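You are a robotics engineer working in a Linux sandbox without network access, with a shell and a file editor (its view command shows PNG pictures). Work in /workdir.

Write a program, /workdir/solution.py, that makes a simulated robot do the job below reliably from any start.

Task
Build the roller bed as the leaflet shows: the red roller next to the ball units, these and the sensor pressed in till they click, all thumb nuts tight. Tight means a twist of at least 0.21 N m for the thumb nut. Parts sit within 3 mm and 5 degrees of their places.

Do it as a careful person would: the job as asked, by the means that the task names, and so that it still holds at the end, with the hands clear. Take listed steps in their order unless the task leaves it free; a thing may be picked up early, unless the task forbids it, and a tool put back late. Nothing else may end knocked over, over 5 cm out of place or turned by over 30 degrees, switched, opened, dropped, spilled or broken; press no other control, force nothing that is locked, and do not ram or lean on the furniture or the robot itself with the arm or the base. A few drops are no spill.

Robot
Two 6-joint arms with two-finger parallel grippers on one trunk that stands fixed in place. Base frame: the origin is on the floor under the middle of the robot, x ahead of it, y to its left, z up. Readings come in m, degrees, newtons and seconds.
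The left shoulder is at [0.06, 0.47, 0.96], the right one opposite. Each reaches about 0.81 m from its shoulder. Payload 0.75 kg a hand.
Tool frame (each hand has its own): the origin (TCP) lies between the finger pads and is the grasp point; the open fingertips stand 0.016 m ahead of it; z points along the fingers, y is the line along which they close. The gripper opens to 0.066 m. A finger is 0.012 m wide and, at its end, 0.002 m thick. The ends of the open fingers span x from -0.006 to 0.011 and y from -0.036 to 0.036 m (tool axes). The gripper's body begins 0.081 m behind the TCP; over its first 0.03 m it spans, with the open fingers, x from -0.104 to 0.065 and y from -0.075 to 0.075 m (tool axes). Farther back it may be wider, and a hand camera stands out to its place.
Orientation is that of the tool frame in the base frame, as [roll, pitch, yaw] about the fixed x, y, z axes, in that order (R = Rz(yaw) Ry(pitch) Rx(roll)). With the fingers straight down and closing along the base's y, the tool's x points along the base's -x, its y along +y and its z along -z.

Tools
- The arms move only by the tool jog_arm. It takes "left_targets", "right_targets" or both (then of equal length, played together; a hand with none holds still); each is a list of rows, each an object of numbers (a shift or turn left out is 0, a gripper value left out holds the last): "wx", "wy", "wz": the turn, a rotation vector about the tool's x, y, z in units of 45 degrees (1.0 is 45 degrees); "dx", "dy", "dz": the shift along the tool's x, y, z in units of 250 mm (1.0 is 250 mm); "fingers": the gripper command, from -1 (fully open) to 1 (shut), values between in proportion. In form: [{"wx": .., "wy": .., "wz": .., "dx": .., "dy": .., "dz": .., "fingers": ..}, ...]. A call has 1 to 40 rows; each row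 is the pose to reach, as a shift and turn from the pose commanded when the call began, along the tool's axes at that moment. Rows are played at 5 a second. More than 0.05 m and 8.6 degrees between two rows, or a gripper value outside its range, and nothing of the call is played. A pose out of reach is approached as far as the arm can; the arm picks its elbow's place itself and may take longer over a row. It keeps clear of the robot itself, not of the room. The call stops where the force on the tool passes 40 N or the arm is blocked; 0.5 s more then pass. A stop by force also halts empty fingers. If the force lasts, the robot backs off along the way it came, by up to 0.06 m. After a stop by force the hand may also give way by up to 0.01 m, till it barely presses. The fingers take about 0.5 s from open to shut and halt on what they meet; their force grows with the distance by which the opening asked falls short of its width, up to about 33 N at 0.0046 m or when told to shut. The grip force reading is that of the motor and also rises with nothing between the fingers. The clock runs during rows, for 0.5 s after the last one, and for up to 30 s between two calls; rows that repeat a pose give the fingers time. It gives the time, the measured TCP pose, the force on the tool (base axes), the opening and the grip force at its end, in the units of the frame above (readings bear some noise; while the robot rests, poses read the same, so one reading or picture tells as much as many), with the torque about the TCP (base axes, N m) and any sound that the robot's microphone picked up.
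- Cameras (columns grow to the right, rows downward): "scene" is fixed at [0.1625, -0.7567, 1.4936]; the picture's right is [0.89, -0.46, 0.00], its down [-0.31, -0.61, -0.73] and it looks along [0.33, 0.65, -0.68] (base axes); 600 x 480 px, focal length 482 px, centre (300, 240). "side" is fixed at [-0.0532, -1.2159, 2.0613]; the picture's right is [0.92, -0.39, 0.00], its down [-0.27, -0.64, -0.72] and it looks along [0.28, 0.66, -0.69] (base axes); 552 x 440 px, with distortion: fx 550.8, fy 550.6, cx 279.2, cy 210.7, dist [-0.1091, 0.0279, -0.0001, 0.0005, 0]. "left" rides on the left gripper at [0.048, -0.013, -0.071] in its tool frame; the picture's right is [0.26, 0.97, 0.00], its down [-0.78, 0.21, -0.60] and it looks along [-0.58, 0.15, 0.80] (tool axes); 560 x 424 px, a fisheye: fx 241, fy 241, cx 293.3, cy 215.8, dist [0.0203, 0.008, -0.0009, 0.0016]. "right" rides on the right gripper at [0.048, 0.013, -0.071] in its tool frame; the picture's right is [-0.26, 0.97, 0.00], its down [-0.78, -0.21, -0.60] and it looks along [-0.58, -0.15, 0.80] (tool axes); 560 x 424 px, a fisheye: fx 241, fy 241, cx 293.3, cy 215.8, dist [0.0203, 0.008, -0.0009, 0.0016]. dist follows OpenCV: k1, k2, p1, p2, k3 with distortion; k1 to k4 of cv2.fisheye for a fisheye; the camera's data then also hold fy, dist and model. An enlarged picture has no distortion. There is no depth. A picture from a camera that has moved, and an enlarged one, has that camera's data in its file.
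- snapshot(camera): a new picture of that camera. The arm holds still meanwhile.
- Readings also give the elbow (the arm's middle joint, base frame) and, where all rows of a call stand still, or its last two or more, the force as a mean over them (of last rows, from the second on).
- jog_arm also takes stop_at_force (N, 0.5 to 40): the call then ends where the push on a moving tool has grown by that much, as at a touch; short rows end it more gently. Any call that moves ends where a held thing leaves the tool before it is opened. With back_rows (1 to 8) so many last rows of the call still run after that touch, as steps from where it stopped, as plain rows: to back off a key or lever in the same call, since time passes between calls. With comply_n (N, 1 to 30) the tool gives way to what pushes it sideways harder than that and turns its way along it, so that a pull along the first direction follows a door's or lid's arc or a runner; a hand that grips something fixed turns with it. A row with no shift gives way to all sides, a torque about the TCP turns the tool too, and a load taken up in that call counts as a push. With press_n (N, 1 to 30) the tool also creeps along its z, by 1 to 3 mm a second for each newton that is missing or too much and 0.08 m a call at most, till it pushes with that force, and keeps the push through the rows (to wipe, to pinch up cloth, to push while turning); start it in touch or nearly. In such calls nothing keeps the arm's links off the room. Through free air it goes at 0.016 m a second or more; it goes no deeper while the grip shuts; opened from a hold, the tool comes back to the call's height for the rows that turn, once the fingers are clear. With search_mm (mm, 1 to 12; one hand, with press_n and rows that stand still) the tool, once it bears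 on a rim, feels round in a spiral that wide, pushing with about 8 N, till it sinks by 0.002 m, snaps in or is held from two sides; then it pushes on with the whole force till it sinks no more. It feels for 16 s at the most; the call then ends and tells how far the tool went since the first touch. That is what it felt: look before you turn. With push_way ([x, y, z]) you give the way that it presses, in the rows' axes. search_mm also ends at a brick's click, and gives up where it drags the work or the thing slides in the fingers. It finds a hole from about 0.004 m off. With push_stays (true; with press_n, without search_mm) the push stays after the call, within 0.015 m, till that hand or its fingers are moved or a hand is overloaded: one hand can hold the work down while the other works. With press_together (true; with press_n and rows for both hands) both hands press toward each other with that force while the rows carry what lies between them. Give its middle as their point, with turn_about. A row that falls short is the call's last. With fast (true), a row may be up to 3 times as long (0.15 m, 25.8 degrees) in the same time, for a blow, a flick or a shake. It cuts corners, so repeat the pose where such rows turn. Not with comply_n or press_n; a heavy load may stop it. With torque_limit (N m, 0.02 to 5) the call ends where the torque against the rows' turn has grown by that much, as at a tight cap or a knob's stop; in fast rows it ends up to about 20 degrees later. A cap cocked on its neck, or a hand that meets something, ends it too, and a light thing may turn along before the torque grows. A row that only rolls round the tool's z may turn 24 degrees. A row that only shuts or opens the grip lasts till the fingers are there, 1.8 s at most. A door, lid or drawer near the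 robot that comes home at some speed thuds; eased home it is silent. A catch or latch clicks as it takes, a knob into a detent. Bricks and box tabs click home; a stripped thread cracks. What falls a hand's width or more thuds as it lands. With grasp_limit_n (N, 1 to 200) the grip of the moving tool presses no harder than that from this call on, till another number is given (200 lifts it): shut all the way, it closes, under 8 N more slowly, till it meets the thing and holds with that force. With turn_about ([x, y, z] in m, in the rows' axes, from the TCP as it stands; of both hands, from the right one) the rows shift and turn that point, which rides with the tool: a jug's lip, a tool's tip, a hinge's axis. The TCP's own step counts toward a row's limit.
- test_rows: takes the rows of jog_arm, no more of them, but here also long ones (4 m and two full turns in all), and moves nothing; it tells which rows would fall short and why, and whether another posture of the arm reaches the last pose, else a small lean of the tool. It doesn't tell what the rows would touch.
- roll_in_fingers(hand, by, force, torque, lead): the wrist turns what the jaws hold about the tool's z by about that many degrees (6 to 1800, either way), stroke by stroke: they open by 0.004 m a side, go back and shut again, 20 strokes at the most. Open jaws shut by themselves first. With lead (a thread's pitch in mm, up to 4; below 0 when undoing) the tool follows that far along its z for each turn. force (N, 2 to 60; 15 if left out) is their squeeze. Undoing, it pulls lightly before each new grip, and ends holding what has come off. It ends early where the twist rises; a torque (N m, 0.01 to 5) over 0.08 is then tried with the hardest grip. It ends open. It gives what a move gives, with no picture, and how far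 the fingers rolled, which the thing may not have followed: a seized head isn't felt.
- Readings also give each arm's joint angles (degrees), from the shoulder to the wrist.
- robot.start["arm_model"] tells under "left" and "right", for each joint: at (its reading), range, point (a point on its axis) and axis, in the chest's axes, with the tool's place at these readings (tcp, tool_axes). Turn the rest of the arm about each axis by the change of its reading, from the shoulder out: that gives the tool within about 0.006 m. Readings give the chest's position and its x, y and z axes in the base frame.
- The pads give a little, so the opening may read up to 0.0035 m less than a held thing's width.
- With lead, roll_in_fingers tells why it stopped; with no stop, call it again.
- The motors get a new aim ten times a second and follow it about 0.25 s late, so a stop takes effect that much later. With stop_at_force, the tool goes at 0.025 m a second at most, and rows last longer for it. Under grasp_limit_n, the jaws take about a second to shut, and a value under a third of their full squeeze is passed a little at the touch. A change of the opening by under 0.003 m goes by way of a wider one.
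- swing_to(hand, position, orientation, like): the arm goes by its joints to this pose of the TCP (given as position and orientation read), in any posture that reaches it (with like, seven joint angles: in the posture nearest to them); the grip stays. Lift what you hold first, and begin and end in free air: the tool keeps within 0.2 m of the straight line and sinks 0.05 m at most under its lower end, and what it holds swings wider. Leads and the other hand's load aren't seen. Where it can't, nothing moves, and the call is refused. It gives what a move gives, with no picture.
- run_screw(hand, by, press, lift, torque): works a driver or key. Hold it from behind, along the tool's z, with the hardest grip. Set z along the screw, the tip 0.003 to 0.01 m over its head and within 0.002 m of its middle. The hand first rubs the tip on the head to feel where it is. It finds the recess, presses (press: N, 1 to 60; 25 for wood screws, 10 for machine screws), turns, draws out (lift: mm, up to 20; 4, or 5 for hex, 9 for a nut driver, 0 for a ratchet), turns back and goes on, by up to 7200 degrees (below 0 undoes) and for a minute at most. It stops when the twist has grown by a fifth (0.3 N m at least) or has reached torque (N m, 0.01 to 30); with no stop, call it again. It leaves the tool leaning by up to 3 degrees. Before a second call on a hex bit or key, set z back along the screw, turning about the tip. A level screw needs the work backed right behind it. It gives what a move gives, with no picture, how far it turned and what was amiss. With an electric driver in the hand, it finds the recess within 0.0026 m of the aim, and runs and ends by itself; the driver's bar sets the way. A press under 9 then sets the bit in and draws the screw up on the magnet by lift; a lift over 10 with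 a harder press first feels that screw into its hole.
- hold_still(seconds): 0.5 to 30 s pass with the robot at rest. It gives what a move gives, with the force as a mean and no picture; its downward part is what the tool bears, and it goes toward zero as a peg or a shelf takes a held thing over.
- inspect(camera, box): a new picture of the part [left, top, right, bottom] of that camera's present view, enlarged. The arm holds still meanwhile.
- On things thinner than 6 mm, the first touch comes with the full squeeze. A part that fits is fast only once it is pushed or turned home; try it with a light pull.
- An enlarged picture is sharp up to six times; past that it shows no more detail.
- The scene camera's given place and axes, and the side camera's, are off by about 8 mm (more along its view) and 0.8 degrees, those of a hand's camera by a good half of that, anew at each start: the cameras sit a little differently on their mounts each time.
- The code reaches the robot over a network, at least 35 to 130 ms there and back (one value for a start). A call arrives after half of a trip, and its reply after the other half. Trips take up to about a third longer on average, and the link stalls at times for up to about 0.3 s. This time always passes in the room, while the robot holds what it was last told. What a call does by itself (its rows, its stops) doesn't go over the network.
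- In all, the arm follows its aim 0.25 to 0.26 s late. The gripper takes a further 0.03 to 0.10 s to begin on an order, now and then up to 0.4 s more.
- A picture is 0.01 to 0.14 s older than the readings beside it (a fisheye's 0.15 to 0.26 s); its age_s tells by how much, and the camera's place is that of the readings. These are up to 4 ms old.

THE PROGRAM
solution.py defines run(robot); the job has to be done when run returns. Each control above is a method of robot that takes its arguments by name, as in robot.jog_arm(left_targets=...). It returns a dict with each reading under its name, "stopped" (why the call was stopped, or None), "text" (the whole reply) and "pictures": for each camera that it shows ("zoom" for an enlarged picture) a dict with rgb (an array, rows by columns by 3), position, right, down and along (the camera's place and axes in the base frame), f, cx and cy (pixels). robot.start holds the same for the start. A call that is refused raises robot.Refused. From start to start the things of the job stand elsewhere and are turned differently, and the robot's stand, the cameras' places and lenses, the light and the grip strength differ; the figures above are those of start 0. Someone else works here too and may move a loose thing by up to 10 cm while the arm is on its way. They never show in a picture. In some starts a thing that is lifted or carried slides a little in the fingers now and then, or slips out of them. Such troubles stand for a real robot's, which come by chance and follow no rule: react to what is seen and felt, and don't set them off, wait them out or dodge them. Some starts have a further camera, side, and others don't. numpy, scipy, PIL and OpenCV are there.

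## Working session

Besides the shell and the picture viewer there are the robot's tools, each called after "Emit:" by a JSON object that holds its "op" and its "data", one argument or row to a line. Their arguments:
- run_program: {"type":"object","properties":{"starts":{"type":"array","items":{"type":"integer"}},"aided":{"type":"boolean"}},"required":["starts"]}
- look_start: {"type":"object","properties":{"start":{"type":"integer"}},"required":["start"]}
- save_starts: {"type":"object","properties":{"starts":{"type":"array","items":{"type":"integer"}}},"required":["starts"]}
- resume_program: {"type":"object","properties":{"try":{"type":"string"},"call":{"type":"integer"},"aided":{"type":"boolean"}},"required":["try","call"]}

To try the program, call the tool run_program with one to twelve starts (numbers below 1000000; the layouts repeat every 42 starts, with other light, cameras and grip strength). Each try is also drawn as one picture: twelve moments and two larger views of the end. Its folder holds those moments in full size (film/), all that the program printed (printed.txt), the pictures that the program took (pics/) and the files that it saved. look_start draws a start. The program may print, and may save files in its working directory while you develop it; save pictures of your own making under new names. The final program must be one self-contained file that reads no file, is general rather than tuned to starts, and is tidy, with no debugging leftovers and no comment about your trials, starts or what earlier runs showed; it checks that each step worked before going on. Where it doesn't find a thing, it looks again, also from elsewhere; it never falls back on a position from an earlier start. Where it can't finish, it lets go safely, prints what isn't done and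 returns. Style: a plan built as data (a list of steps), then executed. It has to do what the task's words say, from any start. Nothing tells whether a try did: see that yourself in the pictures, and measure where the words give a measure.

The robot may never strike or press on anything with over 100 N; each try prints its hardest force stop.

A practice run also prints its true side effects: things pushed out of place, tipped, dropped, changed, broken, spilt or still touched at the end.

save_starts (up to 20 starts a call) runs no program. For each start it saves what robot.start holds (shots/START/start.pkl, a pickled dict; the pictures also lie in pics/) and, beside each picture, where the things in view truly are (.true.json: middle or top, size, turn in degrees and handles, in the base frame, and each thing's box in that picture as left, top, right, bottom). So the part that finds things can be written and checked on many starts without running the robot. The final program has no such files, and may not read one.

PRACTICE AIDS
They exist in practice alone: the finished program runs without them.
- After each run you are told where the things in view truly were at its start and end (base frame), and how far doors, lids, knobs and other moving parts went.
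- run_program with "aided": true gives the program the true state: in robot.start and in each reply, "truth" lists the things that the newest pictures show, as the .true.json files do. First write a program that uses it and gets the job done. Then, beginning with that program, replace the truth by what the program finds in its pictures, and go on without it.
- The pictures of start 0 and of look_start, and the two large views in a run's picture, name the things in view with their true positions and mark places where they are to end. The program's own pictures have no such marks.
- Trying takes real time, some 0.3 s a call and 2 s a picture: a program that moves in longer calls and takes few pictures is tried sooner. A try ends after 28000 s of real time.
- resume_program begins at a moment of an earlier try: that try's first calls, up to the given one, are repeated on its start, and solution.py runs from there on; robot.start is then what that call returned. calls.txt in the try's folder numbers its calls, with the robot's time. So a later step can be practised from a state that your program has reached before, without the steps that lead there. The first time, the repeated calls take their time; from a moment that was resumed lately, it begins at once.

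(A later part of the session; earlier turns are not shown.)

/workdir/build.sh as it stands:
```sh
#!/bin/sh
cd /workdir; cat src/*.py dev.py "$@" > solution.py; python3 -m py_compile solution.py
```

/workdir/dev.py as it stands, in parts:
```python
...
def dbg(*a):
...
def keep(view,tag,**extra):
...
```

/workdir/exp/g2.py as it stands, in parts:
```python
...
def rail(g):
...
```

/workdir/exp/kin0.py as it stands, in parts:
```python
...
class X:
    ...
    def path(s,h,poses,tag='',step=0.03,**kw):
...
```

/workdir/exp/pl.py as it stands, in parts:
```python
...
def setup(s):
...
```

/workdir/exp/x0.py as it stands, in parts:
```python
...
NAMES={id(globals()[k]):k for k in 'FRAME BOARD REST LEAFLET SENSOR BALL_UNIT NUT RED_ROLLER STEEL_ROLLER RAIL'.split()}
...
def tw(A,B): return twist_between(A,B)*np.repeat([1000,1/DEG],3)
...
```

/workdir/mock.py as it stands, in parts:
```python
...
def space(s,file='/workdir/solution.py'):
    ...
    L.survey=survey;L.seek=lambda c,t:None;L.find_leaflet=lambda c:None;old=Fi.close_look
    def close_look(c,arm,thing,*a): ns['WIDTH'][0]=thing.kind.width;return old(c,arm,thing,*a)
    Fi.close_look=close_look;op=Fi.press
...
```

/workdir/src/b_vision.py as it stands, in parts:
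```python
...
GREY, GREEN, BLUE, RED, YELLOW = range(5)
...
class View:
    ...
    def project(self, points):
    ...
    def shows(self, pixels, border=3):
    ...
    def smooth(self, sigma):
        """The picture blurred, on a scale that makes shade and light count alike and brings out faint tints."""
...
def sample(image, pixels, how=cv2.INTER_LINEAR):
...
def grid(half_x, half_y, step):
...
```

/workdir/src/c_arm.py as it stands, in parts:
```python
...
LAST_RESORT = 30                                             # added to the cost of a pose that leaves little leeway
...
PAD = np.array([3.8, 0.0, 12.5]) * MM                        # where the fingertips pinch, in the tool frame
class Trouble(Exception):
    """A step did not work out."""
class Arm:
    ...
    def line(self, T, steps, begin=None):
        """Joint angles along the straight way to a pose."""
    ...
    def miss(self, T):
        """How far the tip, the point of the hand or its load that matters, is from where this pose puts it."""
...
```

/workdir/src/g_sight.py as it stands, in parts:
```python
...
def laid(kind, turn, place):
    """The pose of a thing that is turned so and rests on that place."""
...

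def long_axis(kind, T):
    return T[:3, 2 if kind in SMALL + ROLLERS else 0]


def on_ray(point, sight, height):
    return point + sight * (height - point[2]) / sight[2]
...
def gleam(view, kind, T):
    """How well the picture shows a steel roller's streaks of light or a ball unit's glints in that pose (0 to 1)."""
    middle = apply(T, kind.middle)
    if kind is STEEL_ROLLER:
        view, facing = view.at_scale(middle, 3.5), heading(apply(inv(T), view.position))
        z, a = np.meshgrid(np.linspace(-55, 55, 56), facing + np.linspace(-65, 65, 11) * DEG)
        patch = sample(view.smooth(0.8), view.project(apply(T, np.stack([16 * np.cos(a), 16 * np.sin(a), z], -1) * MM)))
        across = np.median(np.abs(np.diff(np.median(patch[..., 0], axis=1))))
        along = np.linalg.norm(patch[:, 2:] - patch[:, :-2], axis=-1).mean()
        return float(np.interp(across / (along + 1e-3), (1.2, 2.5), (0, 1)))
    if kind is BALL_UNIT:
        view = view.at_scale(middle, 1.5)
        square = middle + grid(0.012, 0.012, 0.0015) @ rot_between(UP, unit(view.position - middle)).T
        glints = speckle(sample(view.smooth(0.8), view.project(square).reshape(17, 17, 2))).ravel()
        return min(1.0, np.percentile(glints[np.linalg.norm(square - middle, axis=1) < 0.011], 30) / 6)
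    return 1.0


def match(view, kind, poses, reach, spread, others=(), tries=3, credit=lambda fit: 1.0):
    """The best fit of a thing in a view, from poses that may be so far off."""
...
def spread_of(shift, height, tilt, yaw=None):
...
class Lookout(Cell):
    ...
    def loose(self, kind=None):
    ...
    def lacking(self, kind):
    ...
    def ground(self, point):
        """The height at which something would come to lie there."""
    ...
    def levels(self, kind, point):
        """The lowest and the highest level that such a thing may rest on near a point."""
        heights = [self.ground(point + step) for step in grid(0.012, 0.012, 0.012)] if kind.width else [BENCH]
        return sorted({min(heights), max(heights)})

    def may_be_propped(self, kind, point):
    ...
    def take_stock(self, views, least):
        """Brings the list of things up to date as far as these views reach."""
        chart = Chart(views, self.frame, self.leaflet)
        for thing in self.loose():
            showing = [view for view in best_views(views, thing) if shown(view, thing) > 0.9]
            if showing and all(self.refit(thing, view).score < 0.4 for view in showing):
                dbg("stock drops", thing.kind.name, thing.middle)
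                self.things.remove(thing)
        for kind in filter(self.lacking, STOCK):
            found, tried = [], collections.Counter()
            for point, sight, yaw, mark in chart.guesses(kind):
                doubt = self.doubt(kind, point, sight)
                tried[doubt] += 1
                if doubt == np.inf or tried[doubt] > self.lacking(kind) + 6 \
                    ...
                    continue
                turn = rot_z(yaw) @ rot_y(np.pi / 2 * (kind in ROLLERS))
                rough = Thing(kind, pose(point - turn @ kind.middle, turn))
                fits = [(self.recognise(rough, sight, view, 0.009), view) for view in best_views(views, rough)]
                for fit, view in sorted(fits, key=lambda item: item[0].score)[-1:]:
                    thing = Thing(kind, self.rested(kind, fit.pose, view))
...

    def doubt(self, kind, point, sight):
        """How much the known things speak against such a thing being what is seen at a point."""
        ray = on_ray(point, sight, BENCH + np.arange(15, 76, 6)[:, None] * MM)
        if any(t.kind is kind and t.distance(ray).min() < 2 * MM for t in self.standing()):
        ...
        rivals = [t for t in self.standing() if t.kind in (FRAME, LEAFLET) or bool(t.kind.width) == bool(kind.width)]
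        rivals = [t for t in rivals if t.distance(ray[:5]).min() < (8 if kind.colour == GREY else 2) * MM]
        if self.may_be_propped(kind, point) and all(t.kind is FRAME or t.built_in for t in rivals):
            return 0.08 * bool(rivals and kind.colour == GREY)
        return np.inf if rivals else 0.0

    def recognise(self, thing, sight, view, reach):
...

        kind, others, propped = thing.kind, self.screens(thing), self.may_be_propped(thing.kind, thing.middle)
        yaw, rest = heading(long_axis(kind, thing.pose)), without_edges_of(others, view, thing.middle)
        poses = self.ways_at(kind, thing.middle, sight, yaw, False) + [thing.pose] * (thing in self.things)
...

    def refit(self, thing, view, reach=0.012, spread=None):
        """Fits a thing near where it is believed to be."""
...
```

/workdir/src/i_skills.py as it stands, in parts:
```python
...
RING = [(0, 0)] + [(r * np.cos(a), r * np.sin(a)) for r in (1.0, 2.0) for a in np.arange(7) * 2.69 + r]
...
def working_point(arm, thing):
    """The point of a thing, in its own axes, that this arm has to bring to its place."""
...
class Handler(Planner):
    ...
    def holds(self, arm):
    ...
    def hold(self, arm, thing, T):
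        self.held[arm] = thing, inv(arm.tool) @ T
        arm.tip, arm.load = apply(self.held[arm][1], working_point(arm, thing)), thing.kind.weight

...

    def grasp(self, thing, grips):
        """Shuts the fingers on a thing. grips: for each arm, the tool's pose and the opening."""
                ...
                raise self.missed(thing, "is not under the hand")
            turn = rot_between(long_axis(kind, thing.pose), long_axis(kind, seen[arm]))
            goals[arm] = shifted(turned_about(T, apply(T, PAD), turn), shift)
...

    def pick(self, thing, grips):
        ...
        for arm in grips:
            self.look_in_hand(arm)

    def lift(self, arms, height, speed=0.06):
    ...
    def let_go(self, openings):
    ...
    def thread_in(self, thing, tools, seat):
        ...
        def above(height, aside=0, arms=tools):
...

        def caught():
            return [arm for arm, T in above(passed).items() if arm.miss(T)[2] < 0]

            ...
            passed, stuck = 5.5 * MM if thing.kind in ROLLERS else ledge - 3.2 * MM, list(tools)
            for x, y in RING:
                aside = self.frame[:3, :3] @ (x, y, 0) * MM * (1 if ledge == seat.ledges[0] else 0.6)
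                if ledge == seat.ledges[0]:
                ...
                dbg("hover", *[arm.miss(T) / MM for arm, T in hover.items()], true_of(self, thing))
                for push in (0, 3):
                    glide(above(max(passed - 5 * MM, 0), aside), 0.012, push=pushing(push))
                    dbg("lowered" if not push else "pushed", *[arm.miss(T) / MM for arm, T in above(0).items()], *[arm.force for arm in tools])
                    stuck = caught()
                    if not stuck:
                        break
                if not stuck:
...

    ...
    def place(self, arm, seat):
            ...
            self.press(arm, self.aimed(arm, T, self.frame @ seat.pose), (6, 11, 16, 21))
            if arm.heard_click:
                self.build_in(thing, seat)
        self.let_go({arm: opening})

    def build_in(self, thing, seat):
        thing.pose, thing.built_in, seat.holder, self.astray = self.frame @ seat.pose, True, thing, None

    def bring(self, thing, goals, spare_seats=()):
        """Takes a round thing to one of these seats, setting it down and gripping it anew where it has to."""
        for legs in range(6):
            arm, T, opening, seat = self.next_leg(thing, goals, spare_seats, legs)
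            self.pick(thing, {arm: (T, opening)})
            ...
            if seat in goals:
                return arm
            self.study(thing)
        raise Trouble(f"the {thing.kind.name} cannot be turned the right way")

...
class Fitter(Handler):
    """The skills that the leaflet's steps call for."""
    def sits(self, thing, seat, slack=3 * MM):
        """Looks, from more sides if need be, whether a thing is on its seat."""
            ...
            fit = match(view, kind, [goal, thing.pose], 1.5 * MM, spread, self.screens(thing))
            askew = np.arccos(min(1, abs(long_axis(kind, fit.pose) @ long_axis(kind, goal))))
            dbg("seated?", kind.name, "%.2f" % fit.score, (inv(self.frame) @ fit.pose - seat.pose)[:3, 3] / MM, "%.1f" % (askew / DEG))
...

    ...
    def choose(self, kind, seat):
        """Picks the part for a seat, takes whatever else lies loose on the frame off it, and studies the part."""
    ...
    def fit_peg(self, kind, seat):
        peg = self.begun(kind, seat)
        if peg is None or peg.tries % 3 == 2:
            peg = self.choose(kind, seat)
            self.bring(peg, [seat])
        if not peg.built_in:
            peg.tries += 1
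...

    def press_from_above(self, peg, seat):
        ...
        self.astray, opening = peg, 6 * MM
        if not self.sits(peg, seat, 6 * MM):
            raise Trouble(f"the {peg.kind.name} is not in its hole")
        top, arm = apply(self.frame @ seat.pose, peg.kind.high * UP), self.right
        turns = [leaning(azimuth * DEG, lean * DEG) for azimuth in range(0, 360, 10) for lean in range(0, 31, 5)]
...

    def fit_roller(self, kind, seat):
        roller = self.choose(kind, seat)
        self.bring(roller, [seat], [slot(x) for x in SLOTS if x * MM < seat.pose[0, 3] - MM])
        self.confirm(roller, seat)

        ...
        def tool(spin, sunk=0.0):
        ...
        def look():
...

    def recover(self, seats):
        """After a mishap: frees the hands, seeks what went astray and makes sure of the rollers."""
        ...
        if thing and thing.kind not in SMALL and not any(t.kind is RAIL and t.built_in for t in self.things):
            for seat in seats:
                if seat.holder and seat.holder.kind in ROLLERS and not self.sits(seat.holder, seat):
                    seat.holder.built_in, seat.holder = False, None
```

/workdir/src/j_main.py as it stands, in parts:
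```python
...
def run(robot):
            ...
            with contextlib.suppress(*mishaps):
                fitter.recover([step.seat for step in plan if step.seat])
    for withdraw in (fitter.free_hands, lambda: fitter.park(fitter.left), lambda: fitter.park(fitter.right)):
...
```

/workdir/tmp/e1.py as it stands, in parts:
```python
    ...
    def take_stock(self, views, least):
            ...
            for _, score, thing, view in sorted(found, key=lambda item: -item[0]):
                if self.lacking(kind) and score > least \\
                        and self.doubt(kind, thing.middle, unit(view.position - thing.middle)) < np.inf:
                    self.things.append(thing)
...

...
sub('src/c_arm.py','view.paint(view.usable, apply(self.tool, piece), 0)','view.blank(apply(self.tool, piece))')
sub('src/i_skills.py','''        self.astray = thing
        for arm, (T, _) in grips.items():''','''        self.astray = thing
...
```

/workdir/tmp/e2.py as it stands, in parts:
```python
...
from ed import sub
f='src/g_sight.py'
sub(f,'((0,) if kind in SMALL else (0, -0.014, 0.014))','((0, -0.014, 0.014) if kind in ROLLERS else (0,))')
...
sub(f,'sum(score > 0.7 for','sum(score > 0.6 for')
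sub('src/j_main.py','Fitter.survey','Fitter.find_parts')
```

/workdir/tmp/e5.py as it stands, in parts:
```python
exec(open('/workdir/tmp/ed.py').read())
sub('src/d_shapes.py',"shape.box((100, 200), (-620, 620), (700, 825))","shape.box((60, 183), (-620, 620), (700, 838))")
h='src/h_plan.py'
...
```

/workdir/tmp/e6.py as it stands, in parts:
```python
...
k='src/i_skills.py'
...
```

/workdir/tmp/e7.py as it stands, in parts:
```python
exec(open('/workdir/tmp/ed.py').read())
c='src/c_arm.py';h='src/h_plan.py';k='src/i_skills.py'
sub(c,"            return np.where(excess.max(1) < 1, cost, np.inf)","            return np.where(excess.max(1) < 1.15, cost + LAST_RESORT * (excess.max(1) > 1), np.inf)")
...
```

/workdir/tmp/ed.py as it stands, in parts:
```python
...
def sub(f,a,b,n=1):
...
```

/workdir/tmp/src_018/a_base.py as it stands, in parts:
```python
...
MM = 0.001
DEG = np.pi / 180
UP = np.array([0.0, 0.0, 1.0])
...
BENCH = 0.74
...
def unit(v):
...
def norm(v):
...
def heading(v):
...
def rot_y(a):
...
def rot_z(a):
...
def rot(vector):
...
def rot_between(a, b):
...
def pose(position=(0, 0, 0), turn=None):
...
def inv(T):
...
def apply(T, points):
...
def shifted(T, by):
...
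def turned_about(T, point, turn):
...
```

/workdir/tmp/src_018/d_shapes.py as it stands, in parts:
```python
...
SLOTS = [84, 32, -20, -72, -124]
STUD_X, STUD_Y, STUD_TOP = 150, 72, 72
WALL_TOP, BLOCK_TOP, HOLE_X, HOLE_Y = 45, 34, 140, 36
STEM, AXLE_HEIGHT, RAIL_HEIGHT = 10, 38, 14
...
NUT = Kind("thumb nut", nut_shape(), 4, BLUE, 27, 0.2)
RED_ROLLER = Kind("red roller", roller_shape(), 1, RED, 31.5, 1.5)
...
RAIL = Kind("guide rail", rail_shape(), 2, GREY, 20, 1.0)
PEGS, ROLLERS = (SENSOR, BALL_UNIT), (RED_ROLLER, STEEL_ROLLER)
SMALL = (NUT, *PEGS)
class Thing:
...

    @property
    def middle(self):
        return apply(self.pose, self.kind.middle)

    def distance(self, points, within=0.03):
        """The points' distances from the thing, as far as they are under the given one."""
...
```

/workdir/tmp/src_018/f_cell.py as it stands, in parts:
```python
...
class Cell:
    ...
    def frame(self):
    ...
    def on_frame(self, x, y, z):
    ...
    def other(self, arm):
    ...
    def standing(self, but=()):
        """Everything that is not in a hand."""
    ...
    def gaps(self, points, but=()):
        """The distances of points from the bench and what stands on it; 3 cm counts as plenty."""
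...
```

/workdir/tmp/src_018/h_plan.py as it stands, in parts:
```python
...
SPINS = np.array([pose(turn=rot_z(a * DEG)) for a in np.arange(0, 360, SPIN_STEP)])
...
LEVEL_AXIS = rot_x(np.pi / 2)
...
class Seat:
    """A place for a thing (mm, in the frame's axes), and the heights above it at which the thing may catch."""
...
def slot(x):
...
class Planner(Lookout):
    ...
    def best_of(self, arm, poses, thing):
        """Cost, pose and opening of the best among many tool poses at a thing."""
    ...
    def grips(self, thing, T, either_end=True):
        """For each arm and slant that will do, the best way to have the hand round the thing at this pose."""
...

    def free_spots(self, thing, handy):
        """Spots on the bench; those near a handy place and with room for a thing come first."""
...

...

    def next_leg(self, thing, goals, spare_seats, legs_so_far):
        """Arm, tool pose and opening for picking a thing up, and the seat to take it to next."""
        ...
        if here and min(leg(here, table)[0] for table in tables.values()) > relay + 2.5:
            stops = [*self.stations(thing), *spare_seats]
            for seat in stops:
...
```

View /workdir/tmp/a.png

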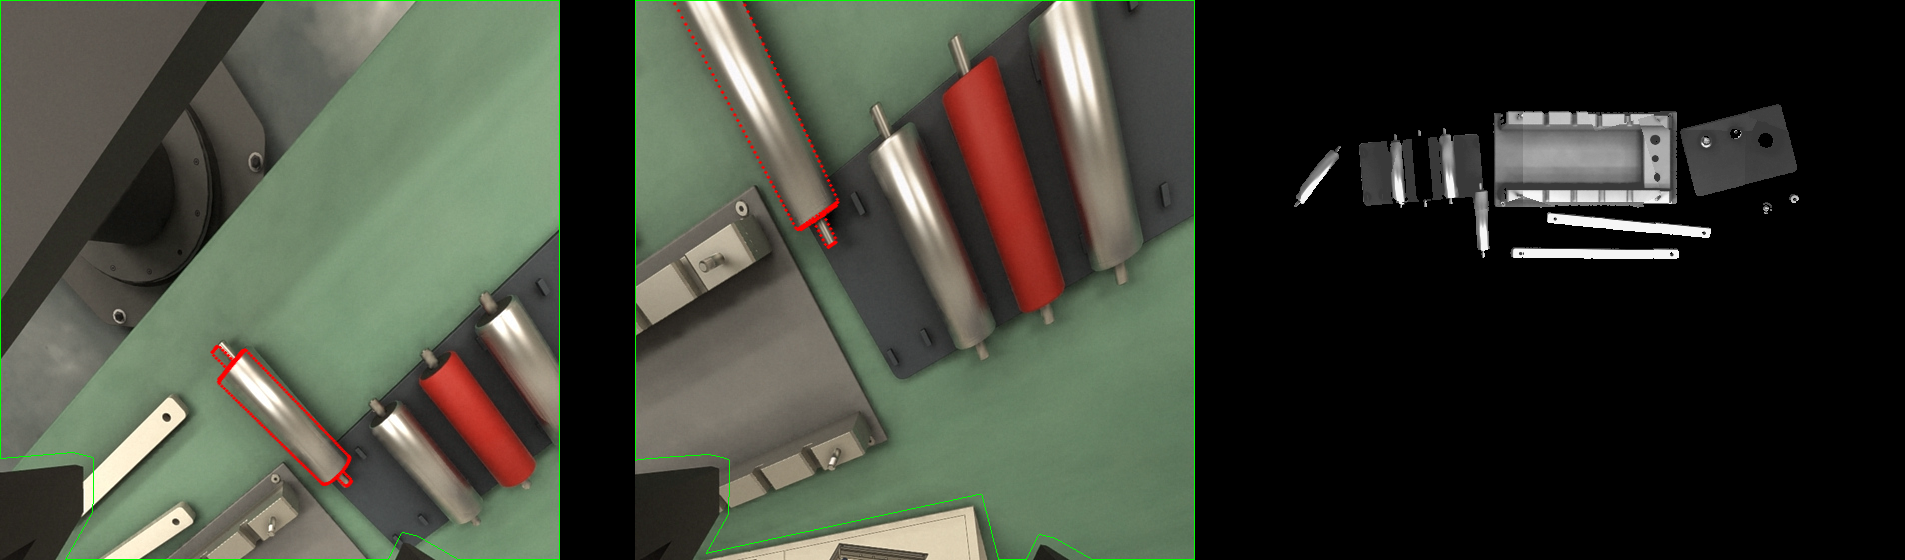

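```bash
cd /workdir && cat > tmp/e3.py <<'EOF'
import sys;sys.path.insert(0,'tmp')
from ed import sub
f='src/g_sight.py'
sub(f,'''        patch = sample(view.smooth(0.8), view.project(apply(T, np.stack([16 * np.cos(a), 16 * np.sin(a), z], -1) * MM)))
''','''        pixels = view.project(apply(T, np.stack([16 * np.cos(a), 16 * np.sin(a), z], -1) * MM))
        patch = sample(view.smooth(0.8), pixels)[:, view.shows(pixels).all(0)]
        if patch.shape[1] < 15:
            return 0.0
''')
sub(f,'(1.2, 2.5)','(1.1, 2.2)')
f='src/h_plan.py'
a=open(f).read();i=a.index('    def free_spots(');j=a.index('    def next_leg(')
a=a[:i]+'''    def free_places(self, thing, turns, handy):
        """For each way to turn a thing, its pose on a spot of the bench that is near a handy place and has room."""
        kind, step, places = thing.kind, 5 * MM, []
        steps = grid(0.28, 0.6, step).reshape(113, -1, 3)
        spots = np.r_[self.frame[:2, 3], BENCH] + steps
        room = np.min([t.distance(spots.reshape(-1, 3) + 0.008 * UP, 0.04) for t in self.standing([thing])], axis=0)
        on_bench = (np.abs(steps[..., 0] + 0.025) < 0.16) & (np.abs(steps[..., 1]) < 0.52)
        for turn in turns:
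            outline = np.round((kind.skin - kind.middle) @ turn[1::-1].T / step).astype(np.int32)
            footprint = cv2.fillConvexPoly(np.zeros((41, 41), np.uint8), cv2.convexHull(outline + 20), 1)
            least = cv2.erode(room.reshape(on_bench.shape), footprint) * on_bench
            best = np.argmin(np.linalg.norm(spots[..., :2] - handy, axis=-1) - 8 * least + 9 * (least < 0.012))
            places.append(laid(kind, turn, spots.reshape(-1, 3)[best]))
        return places

    def stations(self, thing):
        """Seats on free parts of the bench where a thing can be set down and gripped anew."""
        turns = [rot_z(a * DEG) @ LEVEL_AXIS for a in range(0, 180 if thing.kind in ROLLERS else 360, 45)]
        places = [inv(self.frame) @ T for handy in ((0.25, 0), (0.42, 0.36 * np.sign(thing.middle[1])))
                  for T in self.free_places(thing, turns + [np.eye(3)] * (thing.kind in SMALL), handy)]
        return [Seat(T[:3, 3] / MM, T[:3, :3]) for T in places]

    def floor_stations(self, roller):
        """Seats between the frame's walls, where one hand can leave a roller for the other."""
        seats = [Seat((x, -8, FLOOR + 16), rot_y(np.pi / 2)) for x in (-90, -50, -10, 25)]
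        return [seat for seat in seats
                if self.gaps(apply(self.frame @ seat.pose, roller.kind.skin) + 8 * MM * UP, [roller]).min() > 6 * MM]

    def over_free_spot(self, arm):
        """A tool pose, leaning as now, that has the held thing a little above a free part of the bench."""
        thing, in_hand = self.held[arm]
        turns = (SPINS @ arm.tool @ in_hand)[:, :3, :3]
        for handy in ((0.42, 0.25), (0.42, 0.45), (0.55, 0.4), (0.35, 0.1)):
            poses = np.array(self.free_places(thing, turns, np.multiply(handy, (1, arm.side))))
            cost, T, _ = self.best_of(arm, pose(6 * MM * UP) @ poses @ inv(in_hand), thing)
            if cost < LAST_RESORT:
                return shifted(T, 0.015 * UP)
        raise Trouble(f"there is no room to lay the {thing.kind.name} down")

'''+a[j:]
open(f,'w').write(a)
sub(f,'goals, spare_seats, legs_so_far','goals, legs_so_far')
sub(f,'stops = [*self.stations(thing), *spare_seats]','stops = self.stations(thing) + (self.floor_stations(thing) if thing.kind in ROLLERS else [])')
f='src/d_shapes.py'
sub(f,'WALL_TOP, BLOCK_TOP, HOLE_X, HOLE_Y = 45, 34, 140, 36','FLOOR, WALL_TOP, BLOCK_TOP, HOLE_X, HOLE_Y = 6, 45, 34, 140, 36')
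f='src/i_skills.py'
sub(f,'def bring(self, thing, goals, spare_seats=()):','def bring(self, thing, goals):')
sub(f,'goals, spare_seats, legs)','goals, legs)')
sub(f,'self.bring(roller, [seat], [slot(x) for x in SLOTS if x * MM < seat.pose[0, 3] - MM])','self.bring(roller, [seat])')
sub(f,'''                return arm
''','''                return
''')
a=open(f).read();i=a.index('    def close_look(');j=a.index('    def grasp(')
a=a[:i]+'''    def close_view(self, arm, thing, reach):
        at = apply(thing.pose, 0.9 * working_point(arm, thing) + thing.kind.middle)
        return arm.look(at, reach + (0.04 if thing.kind is RAIL else thing.kind.radius + 0.006))

    def close_look(self, arm, thing, reach, spread=None):
        """Fits a thing in an enlarged picture of what is near the hand."""
        view = self.close_view(arm, thing, reach)
        fit = self.refit(thing, view, reach, spread)
        dbg("close", arm.hand, thing.kind.name, "%.2f n %d" % (fit.score, fit.count), tw(thing.pose, fit.pose))
        keep(view, "close", items=[(NAMES[id(thing.kind)], fit.pose), ("FRAME", self.frame)])
        return fit

    def look_in_hand(self, arm, proof=0.12):
        """Notes how the thing now sits in the fingers. It is taken to have slid if that fits better by proof."""
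        thing, in_hand = self.held[arm]
        kind, pads, jaws = thing.kind, apply(arm.tool, PAD), arm.tool[:3, 1]
        if not self.holds(arm):
            raise Trouble(f"the {kind.name} has left the fingers")
        believed = thing.pose = arm.tool @ in_hand
        spread = firm = spread_of(2, 2, 5, 12) * ((1, 1, 1, 0.6, 0.1, 0.25) if kind is RAIL else 1)
        if kind in SMALL:
            firm = spread_of(2, 2, 1, 12 if kind is NUT and abs(believed[2, 2]) > 0.9 else 1)
        view = self.close_view(arm, thing, 0.008)
        fit = self.refit(thing, view, 3 * MM, firm)
        dbg("in hand", arm.hand, kind.name, "%.2f n %d" % (fit.score, fit.count), tw(believed, fit.pose))
        if fit.score < 0.85 - proof:
            turns = range(-60, 61, 10) if kind in SMALL else range(-15, 16, 5)
            poses = [shifted(turned_about(believed, pads, rot(jaws * a * DEG)), z * MM * UP)
                     for a in turns for z in (-10, -5, 0, 5)]
            slid = match(view, kind, poses, 0.012, spread, (), 6)
            dbg("wider", "%.2f" % slid.score, tw(believed, slid.pose), "TAKEN" * bool(slid.score > fit.score + proof))
            if slid.score > fit.score + proof:
                fit = slid
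        keep(view, "hand", items=[(NAMES[id(kind)], fit.pose), ("FRAME", self.frame)])
        if fit.score < 0.3:
            raise Trouble(f"the {kind.name} is not to be made out in the fingers")
        self.hold(arm, thing, fit.pose)

'''+a[j:]
open(f,'w').write(a)
sub(f,'''            for x, y in RING:
''','''            for k, (x, y) in enumerate(RING[:8] if thing.kind in PEGS else RING):
''')
sub(f,'''                        self.look_in_hand(arm)
                hover''','''                        self.look_in_hand(arm, 0.12 if k < 2 else 0.05)
                hover''')
sub(f,'''                for push in (0, 3):
''','''                if any(norm(arm.miss(T)[:2]) > 4 * MM for arm, T in hover.items()):
                    raise Trouble(f"the {thing.kind.name} is held up")
                for push in (0, 3):
''')
sub(f,'''                    stuck = caught()
                    if not stuck:
''','''                    stuck = caught(passed)
                    if not stuck or thing.kind in ROLLERS and caught(0.011):
''')
sub(f,'''        def caught():
            return [arm for arm, T in above(passed).items()''','''        def caught(height):
            return [arm for arm, T in above(height).items()''')
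sub(f,'''            if arm.heard_click:
                self.build_in(thing, seat)
        self.let_go({arm: opening})

    def build_in''','''            if arm.heard_click:
                self.build_in(thing, seat)
            else:
                self.look_in_hand(arm, 0.05)
                if thing.pose[2, 2] < np.cos(8 * DEG) or norm((thing.pose - goal)[:3, 3]) > 6 * MM:
                    raise Trouble(f"the {thing.kind.name} has missed its hole")
        self.let_go({arm: opening})

    def build_in''')
sub(f,'''        self.held[arm] = thing, inv(arm.tool) @ T
''','''        thing.pose, self.held[arm] = T, (thing, inv(arm.tool) @ T)
''')
sub(f,'''        if peg is None or peg.tries % 3 == 2:
            peg = self.choose(kind, seat)
            self.bring(peg, [seat])
''','''        if peg is None or peg.tries % 3 == 2 or not self.sits(peg, seat, 6 * MM):
            peg = self.choose(kind, seat)
            self.bring(peg, [seat])
            if not peg.built_in and not self.sits(peg, seat, 6 * MM):
                raise Trouble(f"the {kind.name} is not in its hole")
''')
sub(f,'''        if not self.sits(peg, seat, 6 * MM):
            raise Trouble(f"the {peg.kind.name} is not in its hole")
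        top''','''        top''')
sub(f,'''    def recover(self, seats):''','''    def recover(self, places):''')
sub(f,'''            for seat in seats:
                if seat.holder and seat.holder.kind in ROLLERS and not self.sits(seat.holder, seat):
                    seat.holder.built_in, seat.holder = False, None
''','''            for kind, seat in places:
                if kind in ROLLERS:
                    self.check_slot(kind, seat)

    def check_slot(self, kind, seat):
        """Notes whether a roller has been knocked out of its slots, or has fallen into them."""
        if seat.holder and not self.sits(seat.holder, seat):
            seat.holder.built_in, seat.holder = False, None
        elif not seat.holder:
            for roller in self.loose(kind):
                if norm((roller.pose - self.frame @ seat.pose)[:3, 3]) < 0.012 and self.sits(roller, seat):
                    self.build_in(roller, seat)
''')
sub('src/j_main.py','[step.seat for step in plan if step.seat]','[(step.kind, step.seat) for step in plan if step.seat]')
EOF
python3 tmp/e3.py; ./build.sh exp/x0.py; (./py mock.py 1 10 7 > tmp/o0.txt 2>&1 & ./py mock.py 14 6 3 > tmp/o1.txt 2>&1; wait); cat tmp/o0.txt tmp/o1.txt; for s in 1 10 14 6 7; do echo $s; grep -h "leg .*roller" tmp/mock_start$s/log.txt | cut -d' ' -f4- | sed -E 's/ +/ /g'; done
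```

```text
lay in the red roller: there is no room to grip the red roller
lay in the red roller: there is no room to grip the red roller
lay in the red roller: there is no room to grip the red roller
lay in the red roller: there is no room to grip the red roller
lay in the red roller: there is no room to grip the red roller
lay in the red roller: there is no room to grip the red roller
lay in the red roller: there is no room to grip the red roller
lay in the red roller: there is no room to grip the red roller
lay in the red roller: there is no room to grip the red roller
lay in the red roller: there is no room to grip the red roller
Not done: lay in the red roller; lay in steel roller 1; lay in steel roller 2; lay in steel roller 3; lay in steel roller 4; put on the far guide rail; put on the near guide rail; tighten the far left thumb nut; tighten the far right thumb nut; tighten the near left thumb nut; tighten the near right thumb nut
1 ok time 230 calls 83 pics 57
The roller bed is built.
10 ok time 1002 calls 410 pics 183
The roller bed is built.
7 ok time 947 calls 387 pics 172
The roller bed is built.
14 ok time 1071 calls 433 pics 189
The roller bed is built.
6 ok time 927 calls 386 pics 171
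The roller bed is built.
3 ok time 913 calls 383 pics 168
1
10
leg red roller left 90 cost 1.6+0.5 then 7.7 [-242.05 -188.84 16. ] [-0.72 0.7 0. ]
leg red roller right 130 cost 3.3+1.9 then 0.0 [84. 0. 38.] [ 0. -1. 0.]
leg steel roller left 100 cost 1.3+0.7 then 7.4 [-242.05 -188.84 16. ] [-0.72 0.7 0. ]
leg steel roller right 130 cost 3.3+1.6 then 0.0 [32. 0. 38.] [ 0. -1. 0.]
leg steel roller left 90 cost 0.4+0.5 then 6.8 [-232.05 -188.69 16. ] [-0.72 0.7 0. ]
leg steel roller right 130 cost 2.3+1.9 then 0.0 [-20. 0. 38.] [ 0. -1. 0.]
leg steel roller left 115 cost 1.2+3.0 then 0.0 [-72. 0. 38.] [ 0. -1. 0.]
leg steel roller left -70 cost 1.0+1.4 then 0.0 [-124. 0. 38.] [ 0. -1. 0.]
14
leg red roller left -90 cost 1.7+0.5 then 105.7 [-222.04 -182.54 16. ] [ 1. -0.01 0. ]
leg red roller left -130 cost 1.1+33.8 then 70.8 [25. -8. 22.] [1. 0. 0.]
leg red roller right 55 cost 34.9+2.1 then 0.0 [84. 0. 38.] [ 0. -1. 0.]
leg steel roller left -110 cost 1.3+3.5 then 0.0 [32. 0. 38.] [ 0. -1. 0.]
leg steel roller left -70 cost 0.9+1.4 then 0.0 [-20. 0. 38.] [ 0. -1. 0.]
leg steel roller left -75 cost 0.5+0.8 then 0.0 [-72. 0. 38.] [ 0. -1. 0.]
leg steel roller left -80 cost 0.5+0.6 then 0.0 [-124. 0. 38.] [ 0. -1. 0.]
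6
leg red roller left -90 cost 1.0+0.4 then 5.5 [ -61.26 -184.59 16. ] [ 1. -0.01 0. ]
leg red roller right 120 cost 1.0+2.0 then 0.0 [84. 0. 38.] [ 0. -1. 0.]
leg steel roller left -65 cost 1.2+2.8 then 0.0 [32. 0. 38.] [ 0. -1. 0.]
leg steel roller left -115 cost 0.7+1.3 then 0.0 [-20. 0. 38.] [ 0. -1. 0.]
leg steel roller left -75 cost 0.3+0.8 then 0.0 [-72. 0. 38.] [ 0. -1. 0.]
leg steel roller left 95 cost 0.2+0.7 then 0.0 [-124. 0. 38.] [ 0. -1. 0.]
7
leg steel roller left -95 cost 0.4+0.3 then 0.0 [-514.99 -6.24 16. ] [-0. 1. 0.]
leg red roller left 75 cost 3.0+2.4 then 0.0 [84. 0. 38.] [ 0. -1. 0.]
leg steel roller left -85 cost 0.4+1.3 then 0.0 [32. 0. 38.] [ 0. -1. 0.]
leg steel roller left 95 cost 0.7+0.6 then 0.0 [-20. 0. 38.] [ 0. -1. 0.]
leg steel roller left 90 cost 0.3+0.6 then 0.0 [-72. 0. 38.] [ 0. -1. 0.]
leg steel roller left -95 cost 0.3+0.6 then 0.0 [-124. 0. 38.] [ 0. -1. 0.]
```

```bash
cd /workdir && cat > exp/r1.py <<'EOF'
exec(open('exp/pl.py').read())
for s in map(int,sys.argv[1:]):
    f=setup(s);r=f.loose(RED_ROLLER)[0];print(s,f.frame[:3,3]*1000);out=[]
    for x in (-60,-35,-10,15,35):
      for y in (-30,-15,0,15):
        for a in (-40,-20,0,20,40):
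            seat=Seat((x,y,22),rot_z(a*DEG)@rot_y(np.pi/2))
            if f.gaps(apply(f.frame@seat.pose,r.kind.skin)+8*MM*UP,[r]).min()<4*MM: continue
            t=f.grips(r,f.frame@seat.pose);c=[min([v[0] for k,v in t.items() if k[0] is arm]+[99]) for arm in f.arms];out.append((round(sum(c),1),np.round(c,1).tolist(),x,y,a))
    for o in sorted(out)[:6]: print('  ',o)
EOF
(./py exp/r1.py 1 10 > tmp/o0.txt 2>&1 & ./py exp/r1.py 14 6 > tmp/o1.txt 2>&1; wait); cat tmp/o0.txt tmp/o1.txt; ./py exp/map.py 1 2 3 4 6 7 8 9 10 12 13 14 17 19 | sed 's/array//g'
```

```text
1 [576.2  -28.41 740.  ]
   (np.float64(67.5), [33.4, 34.0], -35, 0, 0)
   (np.float64(67.7), [64.8, 2.9], -10, 0, 0)
   (np.float64(99.9), [99.0, 0.9], 35, 0, -40)
   (np.float64(100.0), [99.0, 1.0], 15, 0, -40)
   (np.float64(100.2), [99.0, 1.2], 35, 0, -20)
   (np.float64(100.3), [99.0, 1.3], 35, 15, -20)
10 [574.28 -86.1  740.  ]
   (np.float64(99.6), [99.0, 0.6], 15, 0, -40)
   (np.float64(99.6), [99.0, 0.6], 35, 0, -40)
   (np.float64(99.7), [99.0, 0.7], -10, 0, -40)
   (np.float64(99.7), [99.0, 0.7], 35, 0, -20)
   (np.float64(99.8), [99.0, 0.8], 15, 0, -20)
   (np.float64(99.8), [99.0, 0.8], 35, -15, -20)
14 [578.15  24.04 740.  ]
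   (np.float64(97.8), [33.4, 64.4], 15, 0, 0)
   (np.float64(99.7), [0.7, 99.0], -60, 0, 40)
   (np.float64(99.9), [0.9, 99.0], -35, 0, 40)
   (np.float64(100.0), [1.0, 99.0], -60, 0, 20)
   (np.float64(100.2), [1.2, 99.0], -60, -15, 20)
   (np.float64(100.2), [1.2, 99.0], -60, 15, 20)
6 [575.03  21.71 740.  ]
   (np.float64(37.6), [3.6, 34.1], 15, 0, 0)
   (np.float64(99.7), [0.7, 99.0], -60, 0, 40)
   (np.float64(99.9), [0.9, 99.0], -35, 0, 40)
   (np.float64(100.0), [1.0, 99.0], -60, 0, 20)
   (np.float64(100.1), [1.1, 99.0], -60, 15, 20)
   (np.float64(100.2), [1.2, 99.0], -60, -15, 20)
1 [576.2  -28.41] [(([ -52., -126.]), 5), (([ -59., -201.]), 1)]
2 [ 470.46 -128.08] [(([  19., -190.]), -1), (([  85., -132.]), -6)]
3 [476.72  66.27] [(([ -32., -142.]), -14), (([ -15., -215.]), 1)]
4 [524.19  17.92] [(([ -52., -202.]), -4), (([ -19., -113.]), -1)]
6 [575.03  21.71] [(([  -7., -138.]), -2), (([ 203., -190.]), 2)]
7 [426.09 -30.83] [(([ 104., -210.]), 2), (([  47., -142.]), -5)]
8 [475.83 -30.7 ] [(([  -0., -135.]), 5), (([-168., -206.]), 2)]
9 [470.12 -76.88] [(([  -7., -133.]), -2), (([ -35., -197.]), 8)]
10 [574.28 -86.1 ] [(([ -18., -147.]), 0), (([  10., -195.]), 0)]
12 [479.69  22.29] [(([ -17., -119.]), 5), (([  22., -185.]), 3)]
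13 [467.07 -31.53] [(([ -54., -201.]), -7), (([  -1., -133.]), 3)]
14 [578.15  24.04] [(([  60., -192.]), -2), (([  -6., -112.]), -3)]
17 [525.87 -79.  ] [(([   7., -154.]), -1), (([ 125., -203.]), 3)]
19 [471.6  -79.87] [(([   5., -150.]), -8), (([ -25., -213.]), 0)]
```

```bash
cd /workdir && grep -h -A1 "set down" runs/01[5-8]_start*/log.txt | grep "study.*roller" | sed -E 's/ +/ /g' | head; cat > tmp/e4.py <<'EOF'
import sys;sys.path.insert(0,'tmp')
from ed import sub
f='src/h_plan.py'
a=open(f).read();i=a.index('    def floor_stations(');j=a.index('    def over_free_spot(')
a=a[:i]+'''    def bridges(self, roller):
        """Seats across the two rails that lie before the frame, where one hand can leave a roller for the other."""
        seats, y = [], -165
        for x in range(-160, 161, 40):
            seat = Seat((x, y, RAIL_HEIGHT + 16), LEVEL_AXIS)
            halves = [np.array([self.on_frame(x + aside, y + end * d, RAIL_HEIGHT) for d in range(12, 56, 4)])
                      for end in (-1, 1) for aside in (-30, 30)]
            room = self.gaps(apply(self.frame @ seat.pose, roller.kind.skin) + 8 * MM * UP, [roller]).min()
            if room > 4 * MM and all(self.gaps(half, [roller]).min() < 2 * MM for half in halves):
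                seats.append(seat)
        return seats

'''+a[j:]
open(f,'w').write(a)
sub(f,'self.floor_stations(thing)','self.bridges(thing)')
sub('src/d_shapes.py','FLOOR, WALL_TOP, BLOCK_TOP, HOLE_X, HOLE_Y = 6, 45, 34, 140, 36','WALL_TOP, BLOCK_TOP, HOLE_X, HOLE_Y = 45, 34, 140, 36')
f='src/g_sight.py'
sub(f,'''        """The lowest and the highest level that such a thing may rest on near a point."""
        heights = [self.ground(point + step) for step in grid(0.012, 0.012, 0.012)] if kind.width else [BENCH]
        return sorted({min(heights), max(heights)})
''','''        """The levels that such a thing may rest on near a point."""
        heights = [self.ground(point + step) for step in grid(0.012, 0.012, 0.012)] if kind.width else [BENCH]
        on_rails = {BENCH + RAIL_HEIGHT * MM for rail in self.loose(RAIL) if kind in SMALL + ROLLERS
                    and rail.distance([np.r_[point[:2], BENCH]], 0.1)[0] < 0.4 * kind.radius}
        return sorted({min(heights), max(heights)} | on_rails)
''')
sub(f,'''    def doubt(self, kind, point, sight):
        """How much the known things speak against such a thing being what is seen at a point."""
''','''    def doubt(self, thing, sight):
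        """How much the known things speak against a thing being what is seen along that line."""
        kind, point = thing.kind, thing.middle
''')
sub(f,'''        rivals = [t for t in rivals if t.distance(ray[:5]).min() < (8 if kind.colour == GREY else 2) * MM]
''','''        rivals = [t for t in rivals if t.distance(ray[:5]).min() < (8 if kind.colour == GREY else 2) * MM
                  and (t.kind is not RAIL or kind not in SMALL and abs(t.axis @ thing.axis) > 0.97)]
''')
sub(f,'''                doubt = self.doubt(kind, point, sight)
''','''                turn = rot_z(yaw) @ rot_y(np.pi / 2 * (kind in ROLLERS))
                rough = Thing(kind, pose(point - turn @ kind.middle, turn))
                doubt = self.doubt(rough, sight)
''')
sub(f,'''                    continue
                turn = rot_z(yaw) @ rot_y(np.pi / 2 * (kind in ROLLERS))
                rough = Thing(kind, pose(point - turn @ kind.middle, turn))
''','''                    continue
''')
sub(f,'''                if self.lacking(kind) and score > least \\
                        and self.doubt(kind, thing.middle, unit(view.position - thing.middle)) < np.inf:''','''                sight = unit(view.position - thing.middle)
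                if self.lacking(kind) and score > least and self.doubt(thing, sight) < np.inf:''')
sub(f,'heading(long_axis(kind, thing.pose))','heading(thing.axis)')
sub(f,'''def long_axis(kind, T):
    return T[:3, 2 if kind in SMALL + ROLLERS else 0]


''','')
sub('src/d_shapes.py','''    def distance(self, points, within=0.03):''','''    @property
    def axis(self):
        return self.pose[:3, 2 if self.kind in SMALL + ROLLERS else 0]

    def distance(self, points, within=0.03):''')
f='src/i_skills.py'
sub(f,'rot_between(long_axis(kind, thing.pose), long_axis(kind, seen[arm]))','rot_between(thing.axis, Thing(kind, seen[arm]).axis)')
sub(f,'long_axis(kind, fit.pose) @ long_axis(kind, goal)','Thing(kind, fit.pose).axis @ Thing(kind, goal).axis')
EOF
python3 tmp/e4.py; grep -n long_axis src/*; ./build.sh exp/x0.py; (./py mock.py 1 10 7 > tmp/o0.txt 2>&1 & ./py mock.py 14 6 17 > tmp/o1.txt 2>&1; wait); cat tmp/o0.txt tmp/o1.txt; for s in 1 10 14 6 17; do echo $s; grep -h "leg .*roller" tmp/mock_start$s/log.txt | cut -d' ' -f4- | sed -E 's/ +/ /g' | head -6; done; grep -h "leg .*nut" tmp/mock_start{1,14}/log.txt | cut -d' ' -f4- | sed -E 's/ +/ /g'
```

```text
src/g_sight.py:254:        return [shifted(T, on_ray(point, sight, middle[2]) - middle + along * long_axis(kind, T))
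The roller bed is built.
1 ok time 958 calls 388 pics 169
The roller bed is built.
10 ok time 994 calls 410 pics 183
The roller bed is built.
7 ok time 947 calls 387 pics 172
The roller bed is built.
14 ok time 1023 calls 420 pics 184
The roller bed is built.
6 ok time 927 calls 386 pics 171
The roller bed is built.
17 ok time 1052 calls 413 pics 182
1
leg red roller left -85 cost 1.5+0.2 then 4.2 [ -40. -165. 30.] [ 0. -1. 0.]
leg red roller right -70 cost 0.5+1.3 then 0.0 [84. 0. 38.] [ 0. -1. 0.]
leg steel roller left -85 cost 1.1+0.2 then 5.1 [ -40. -165. 30.] [ 0. -1. 0.]
leg steel roller right -65 cost 0.6+2.0 then 0.0 [32. 0. 38.] [ 0. -1. 0.]
leg steel roller left -65 cost 1.3+2.7 then 0.0 [-20. 0. 38.] [ 0. -1. 0.]
leg steel roller left -70 cost 0.7+1.3 then 0.0 [-72. 0. 38.] [ 0. -1. 0.]
10
leg red roller left 90 cost 1.6+0.4 then 3.9 [ -80. -165. 30.] [ 0. -1. 0.]
leg red roller right 100 cost 0.4+1.0 then 0.0 [84. 0. 38.] [ 0. -1. 0.]
leg steel roller left 100 cost 1.3+0.4 then 4.1 [ -80. -165. 30.] [ 0. -1. 0.]
leg steel roller right 110 cost 0.6+1.0 then 0.0 [32. 0. 38.] [ 0. -1. 0.]
leg steel roller left 90 cost 0.4+0.3 then 5.1 [-120. -165. 30.] [ 0. -1. 0.]
leg steel roller right 120 cost 0.9+1.7 then 0.0 [-20. 0. 38.] [ 0. -1. 0.]
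14
leg red roller left -90 cost 1.7+0.2 then 5.3 [ 0. -165. 30.] [ 0. -1. 0.]
leg red roller right -55 cost 0.9+1.9 then 0.0 [84. 0. 38.] [ 0. -1. 0.]
leg steel roller left -110 cost 1.3+3.5 then 0.0 [32. 0. 38.] [ 0. -1. 0.]
leg steel roller left -70 cost 0.9+1.4 then 0.0 [-20. 0. 38.] [ 0. -1. 0.]
leg steel roller left -75 cost 0.5+0.8 then 0.0 [-72. 0. 38.] [ 0. -1. 0.]
leg steel roller left -80 cost 0.5+0.6 then 0.0 [-124. 0. 38.] [ 0. -1. 0.]
6
leg red roller left -90 cost 1.0+0.4 then 5.5 [ -61.26 -184.59 16. ] [ 1. -0.01 0. ]
leg red roller right 120 cost 1.0+2.0 then 0.0 [84. 0. 38.] [ 0. -1. 0.]
leg steel roller left -65 cost 1.2+2.8 then 0.0 [32. 0. 38.] [ 0. -1. 0.]
leg steel roller left -115 cost 0.7+1.3 then 0.0 [-20. 0. 38.] [ 0. -1. 0.]
leg steel roller left -75 cost 0.3+0.8 then 0.0 [-72. 0. 38.] [ 0. -1. 0.]
leg steel roller left 95 cost 0.2+0.7 then 0.0 [-124. 0. 38.] [ 0. -1. 0.]
17
leg red roller left 95 cost 1.5+1.3 then 3.9 [ 0. -165. 30.] [ 0. -1. 0.]
leg red roller right 95 cost 0.5+0.9 then 0.0 [84. 0. 38.] [ 0. -1. 0.]
leg steel roller left 75 cost 1.4+1.1 then 3.9 [ 0. -165. 30.] [ 0. -1. 0.]
leg steel roller right -85 cost 0.5+0.8 then 0.0 [32. 0. 38.] [ 0. -1. 0.]
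leg steel roller left 65 cost 0.7+2.9 then 0.0 [-20. 0. 38.] [ 0. -1. 0.]
leg steel roller left 65 cost 0.5+1.3 then 0.0 [-72. 0. 38.] [ 0. -1. 0.]
leg thumb nut right 5 cost 0.6+0.3 then 4.1 [ -29.35 -185.1 0. ] [0. 0. 1.]
leg thumb nut left 30 cost 1.0+0.7 then 0.0 [-150. 72. 65.] [0. 0. 1.]
leg thumb nut right 50 cost 3.3+1.5 then 0.0 [150. 72. 65.] [0. 0. 1.]
leg thumb nut right 50 cost 1.9+2.2 then 0.0 [-150. -72. 65.] [0. 0. 1.]
leg thumb nut right 0 cost 0.9+0.1 then 0.0 [150. -72. 65.] [0. 0. 1.]
leg thumb nut right -25 cost 0.4+0.8 then 3.6 [ 22.94 -185.27 0. ] [0. 0. 1.]
leg thumb nut left 25 cost 0.8+0.4 then 0.0 [-150. 72. 65.] [0. 0. 1.]
leg thumb nut right 30 cost 0.6+0.7 then 0.0 [150. 72. 65.] [0. 0. 1.]
leg thumb nut right 5 cost 0.6+0.3 then 3.0 [ 22.94 -185.27 0. ] [0. 0. 1.]
leg thumb nut left 5 cost 0.3+0.1 then 0.0 [-150. -72. 65.] [0. 0. 1.]
leg thumb nut right 5 cost 0.4+0.1 then 0.0 [150. -72. 65.] [0. 0. 1.]
```

```bash
cd /workdir && sed -i 's/along \* long_axis(kind, T))/along * T[:3, 2])/' src/g_sight.py && cat > exp/x1.py <<'EOF'
_confirm=Fitter.confirm
Fitter.tighten=lambda s,nut,seat:None
Fitter.confirm=lambda s,t,seat: s.build_in(t,seat) if t.kind is NUT else _confirm(s,t,seat)
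EOF
./py exp/m13.py 86:s 180:118:120:b | tail -12; ./build.sh exp/x0.py exp/x1.py
```

```text
    try steel roller 0.69 = e0.69 c1.00 k1.00 n249 [-278.  -15.   15.]
   stock steel roller 0.83 [434.08 410.95 756.15] 0.0
   stock steel roller 0.83 [444.15 249.52 758.54] -0.04
   stock steel roller 0.70 [453.98 150.05 758.21] -0.04
   stock steel roller 0.58 [347.27  83.5  756.33] -0.01
   lacking [] 44s
180:118:120:b
    try ball unit 0.46 = e0.46 c1.00 k1.00 n172 [257. 102.  19.]
    try ball unit 0.23 = e0.41 c1.00 k0.57 n98 [-77.  32.  17.]
    try ball unit 0.21 = e0.60 c1.00 k0.34 n154 [110. -50.  67.]
   stock ball unit 0.46 [ 583.8  -234.77  756.19] 0.93
   lacking ['guide rail', 'red roller', 'steel roller', 'thumb nut', 'ball unit'] 105s
```

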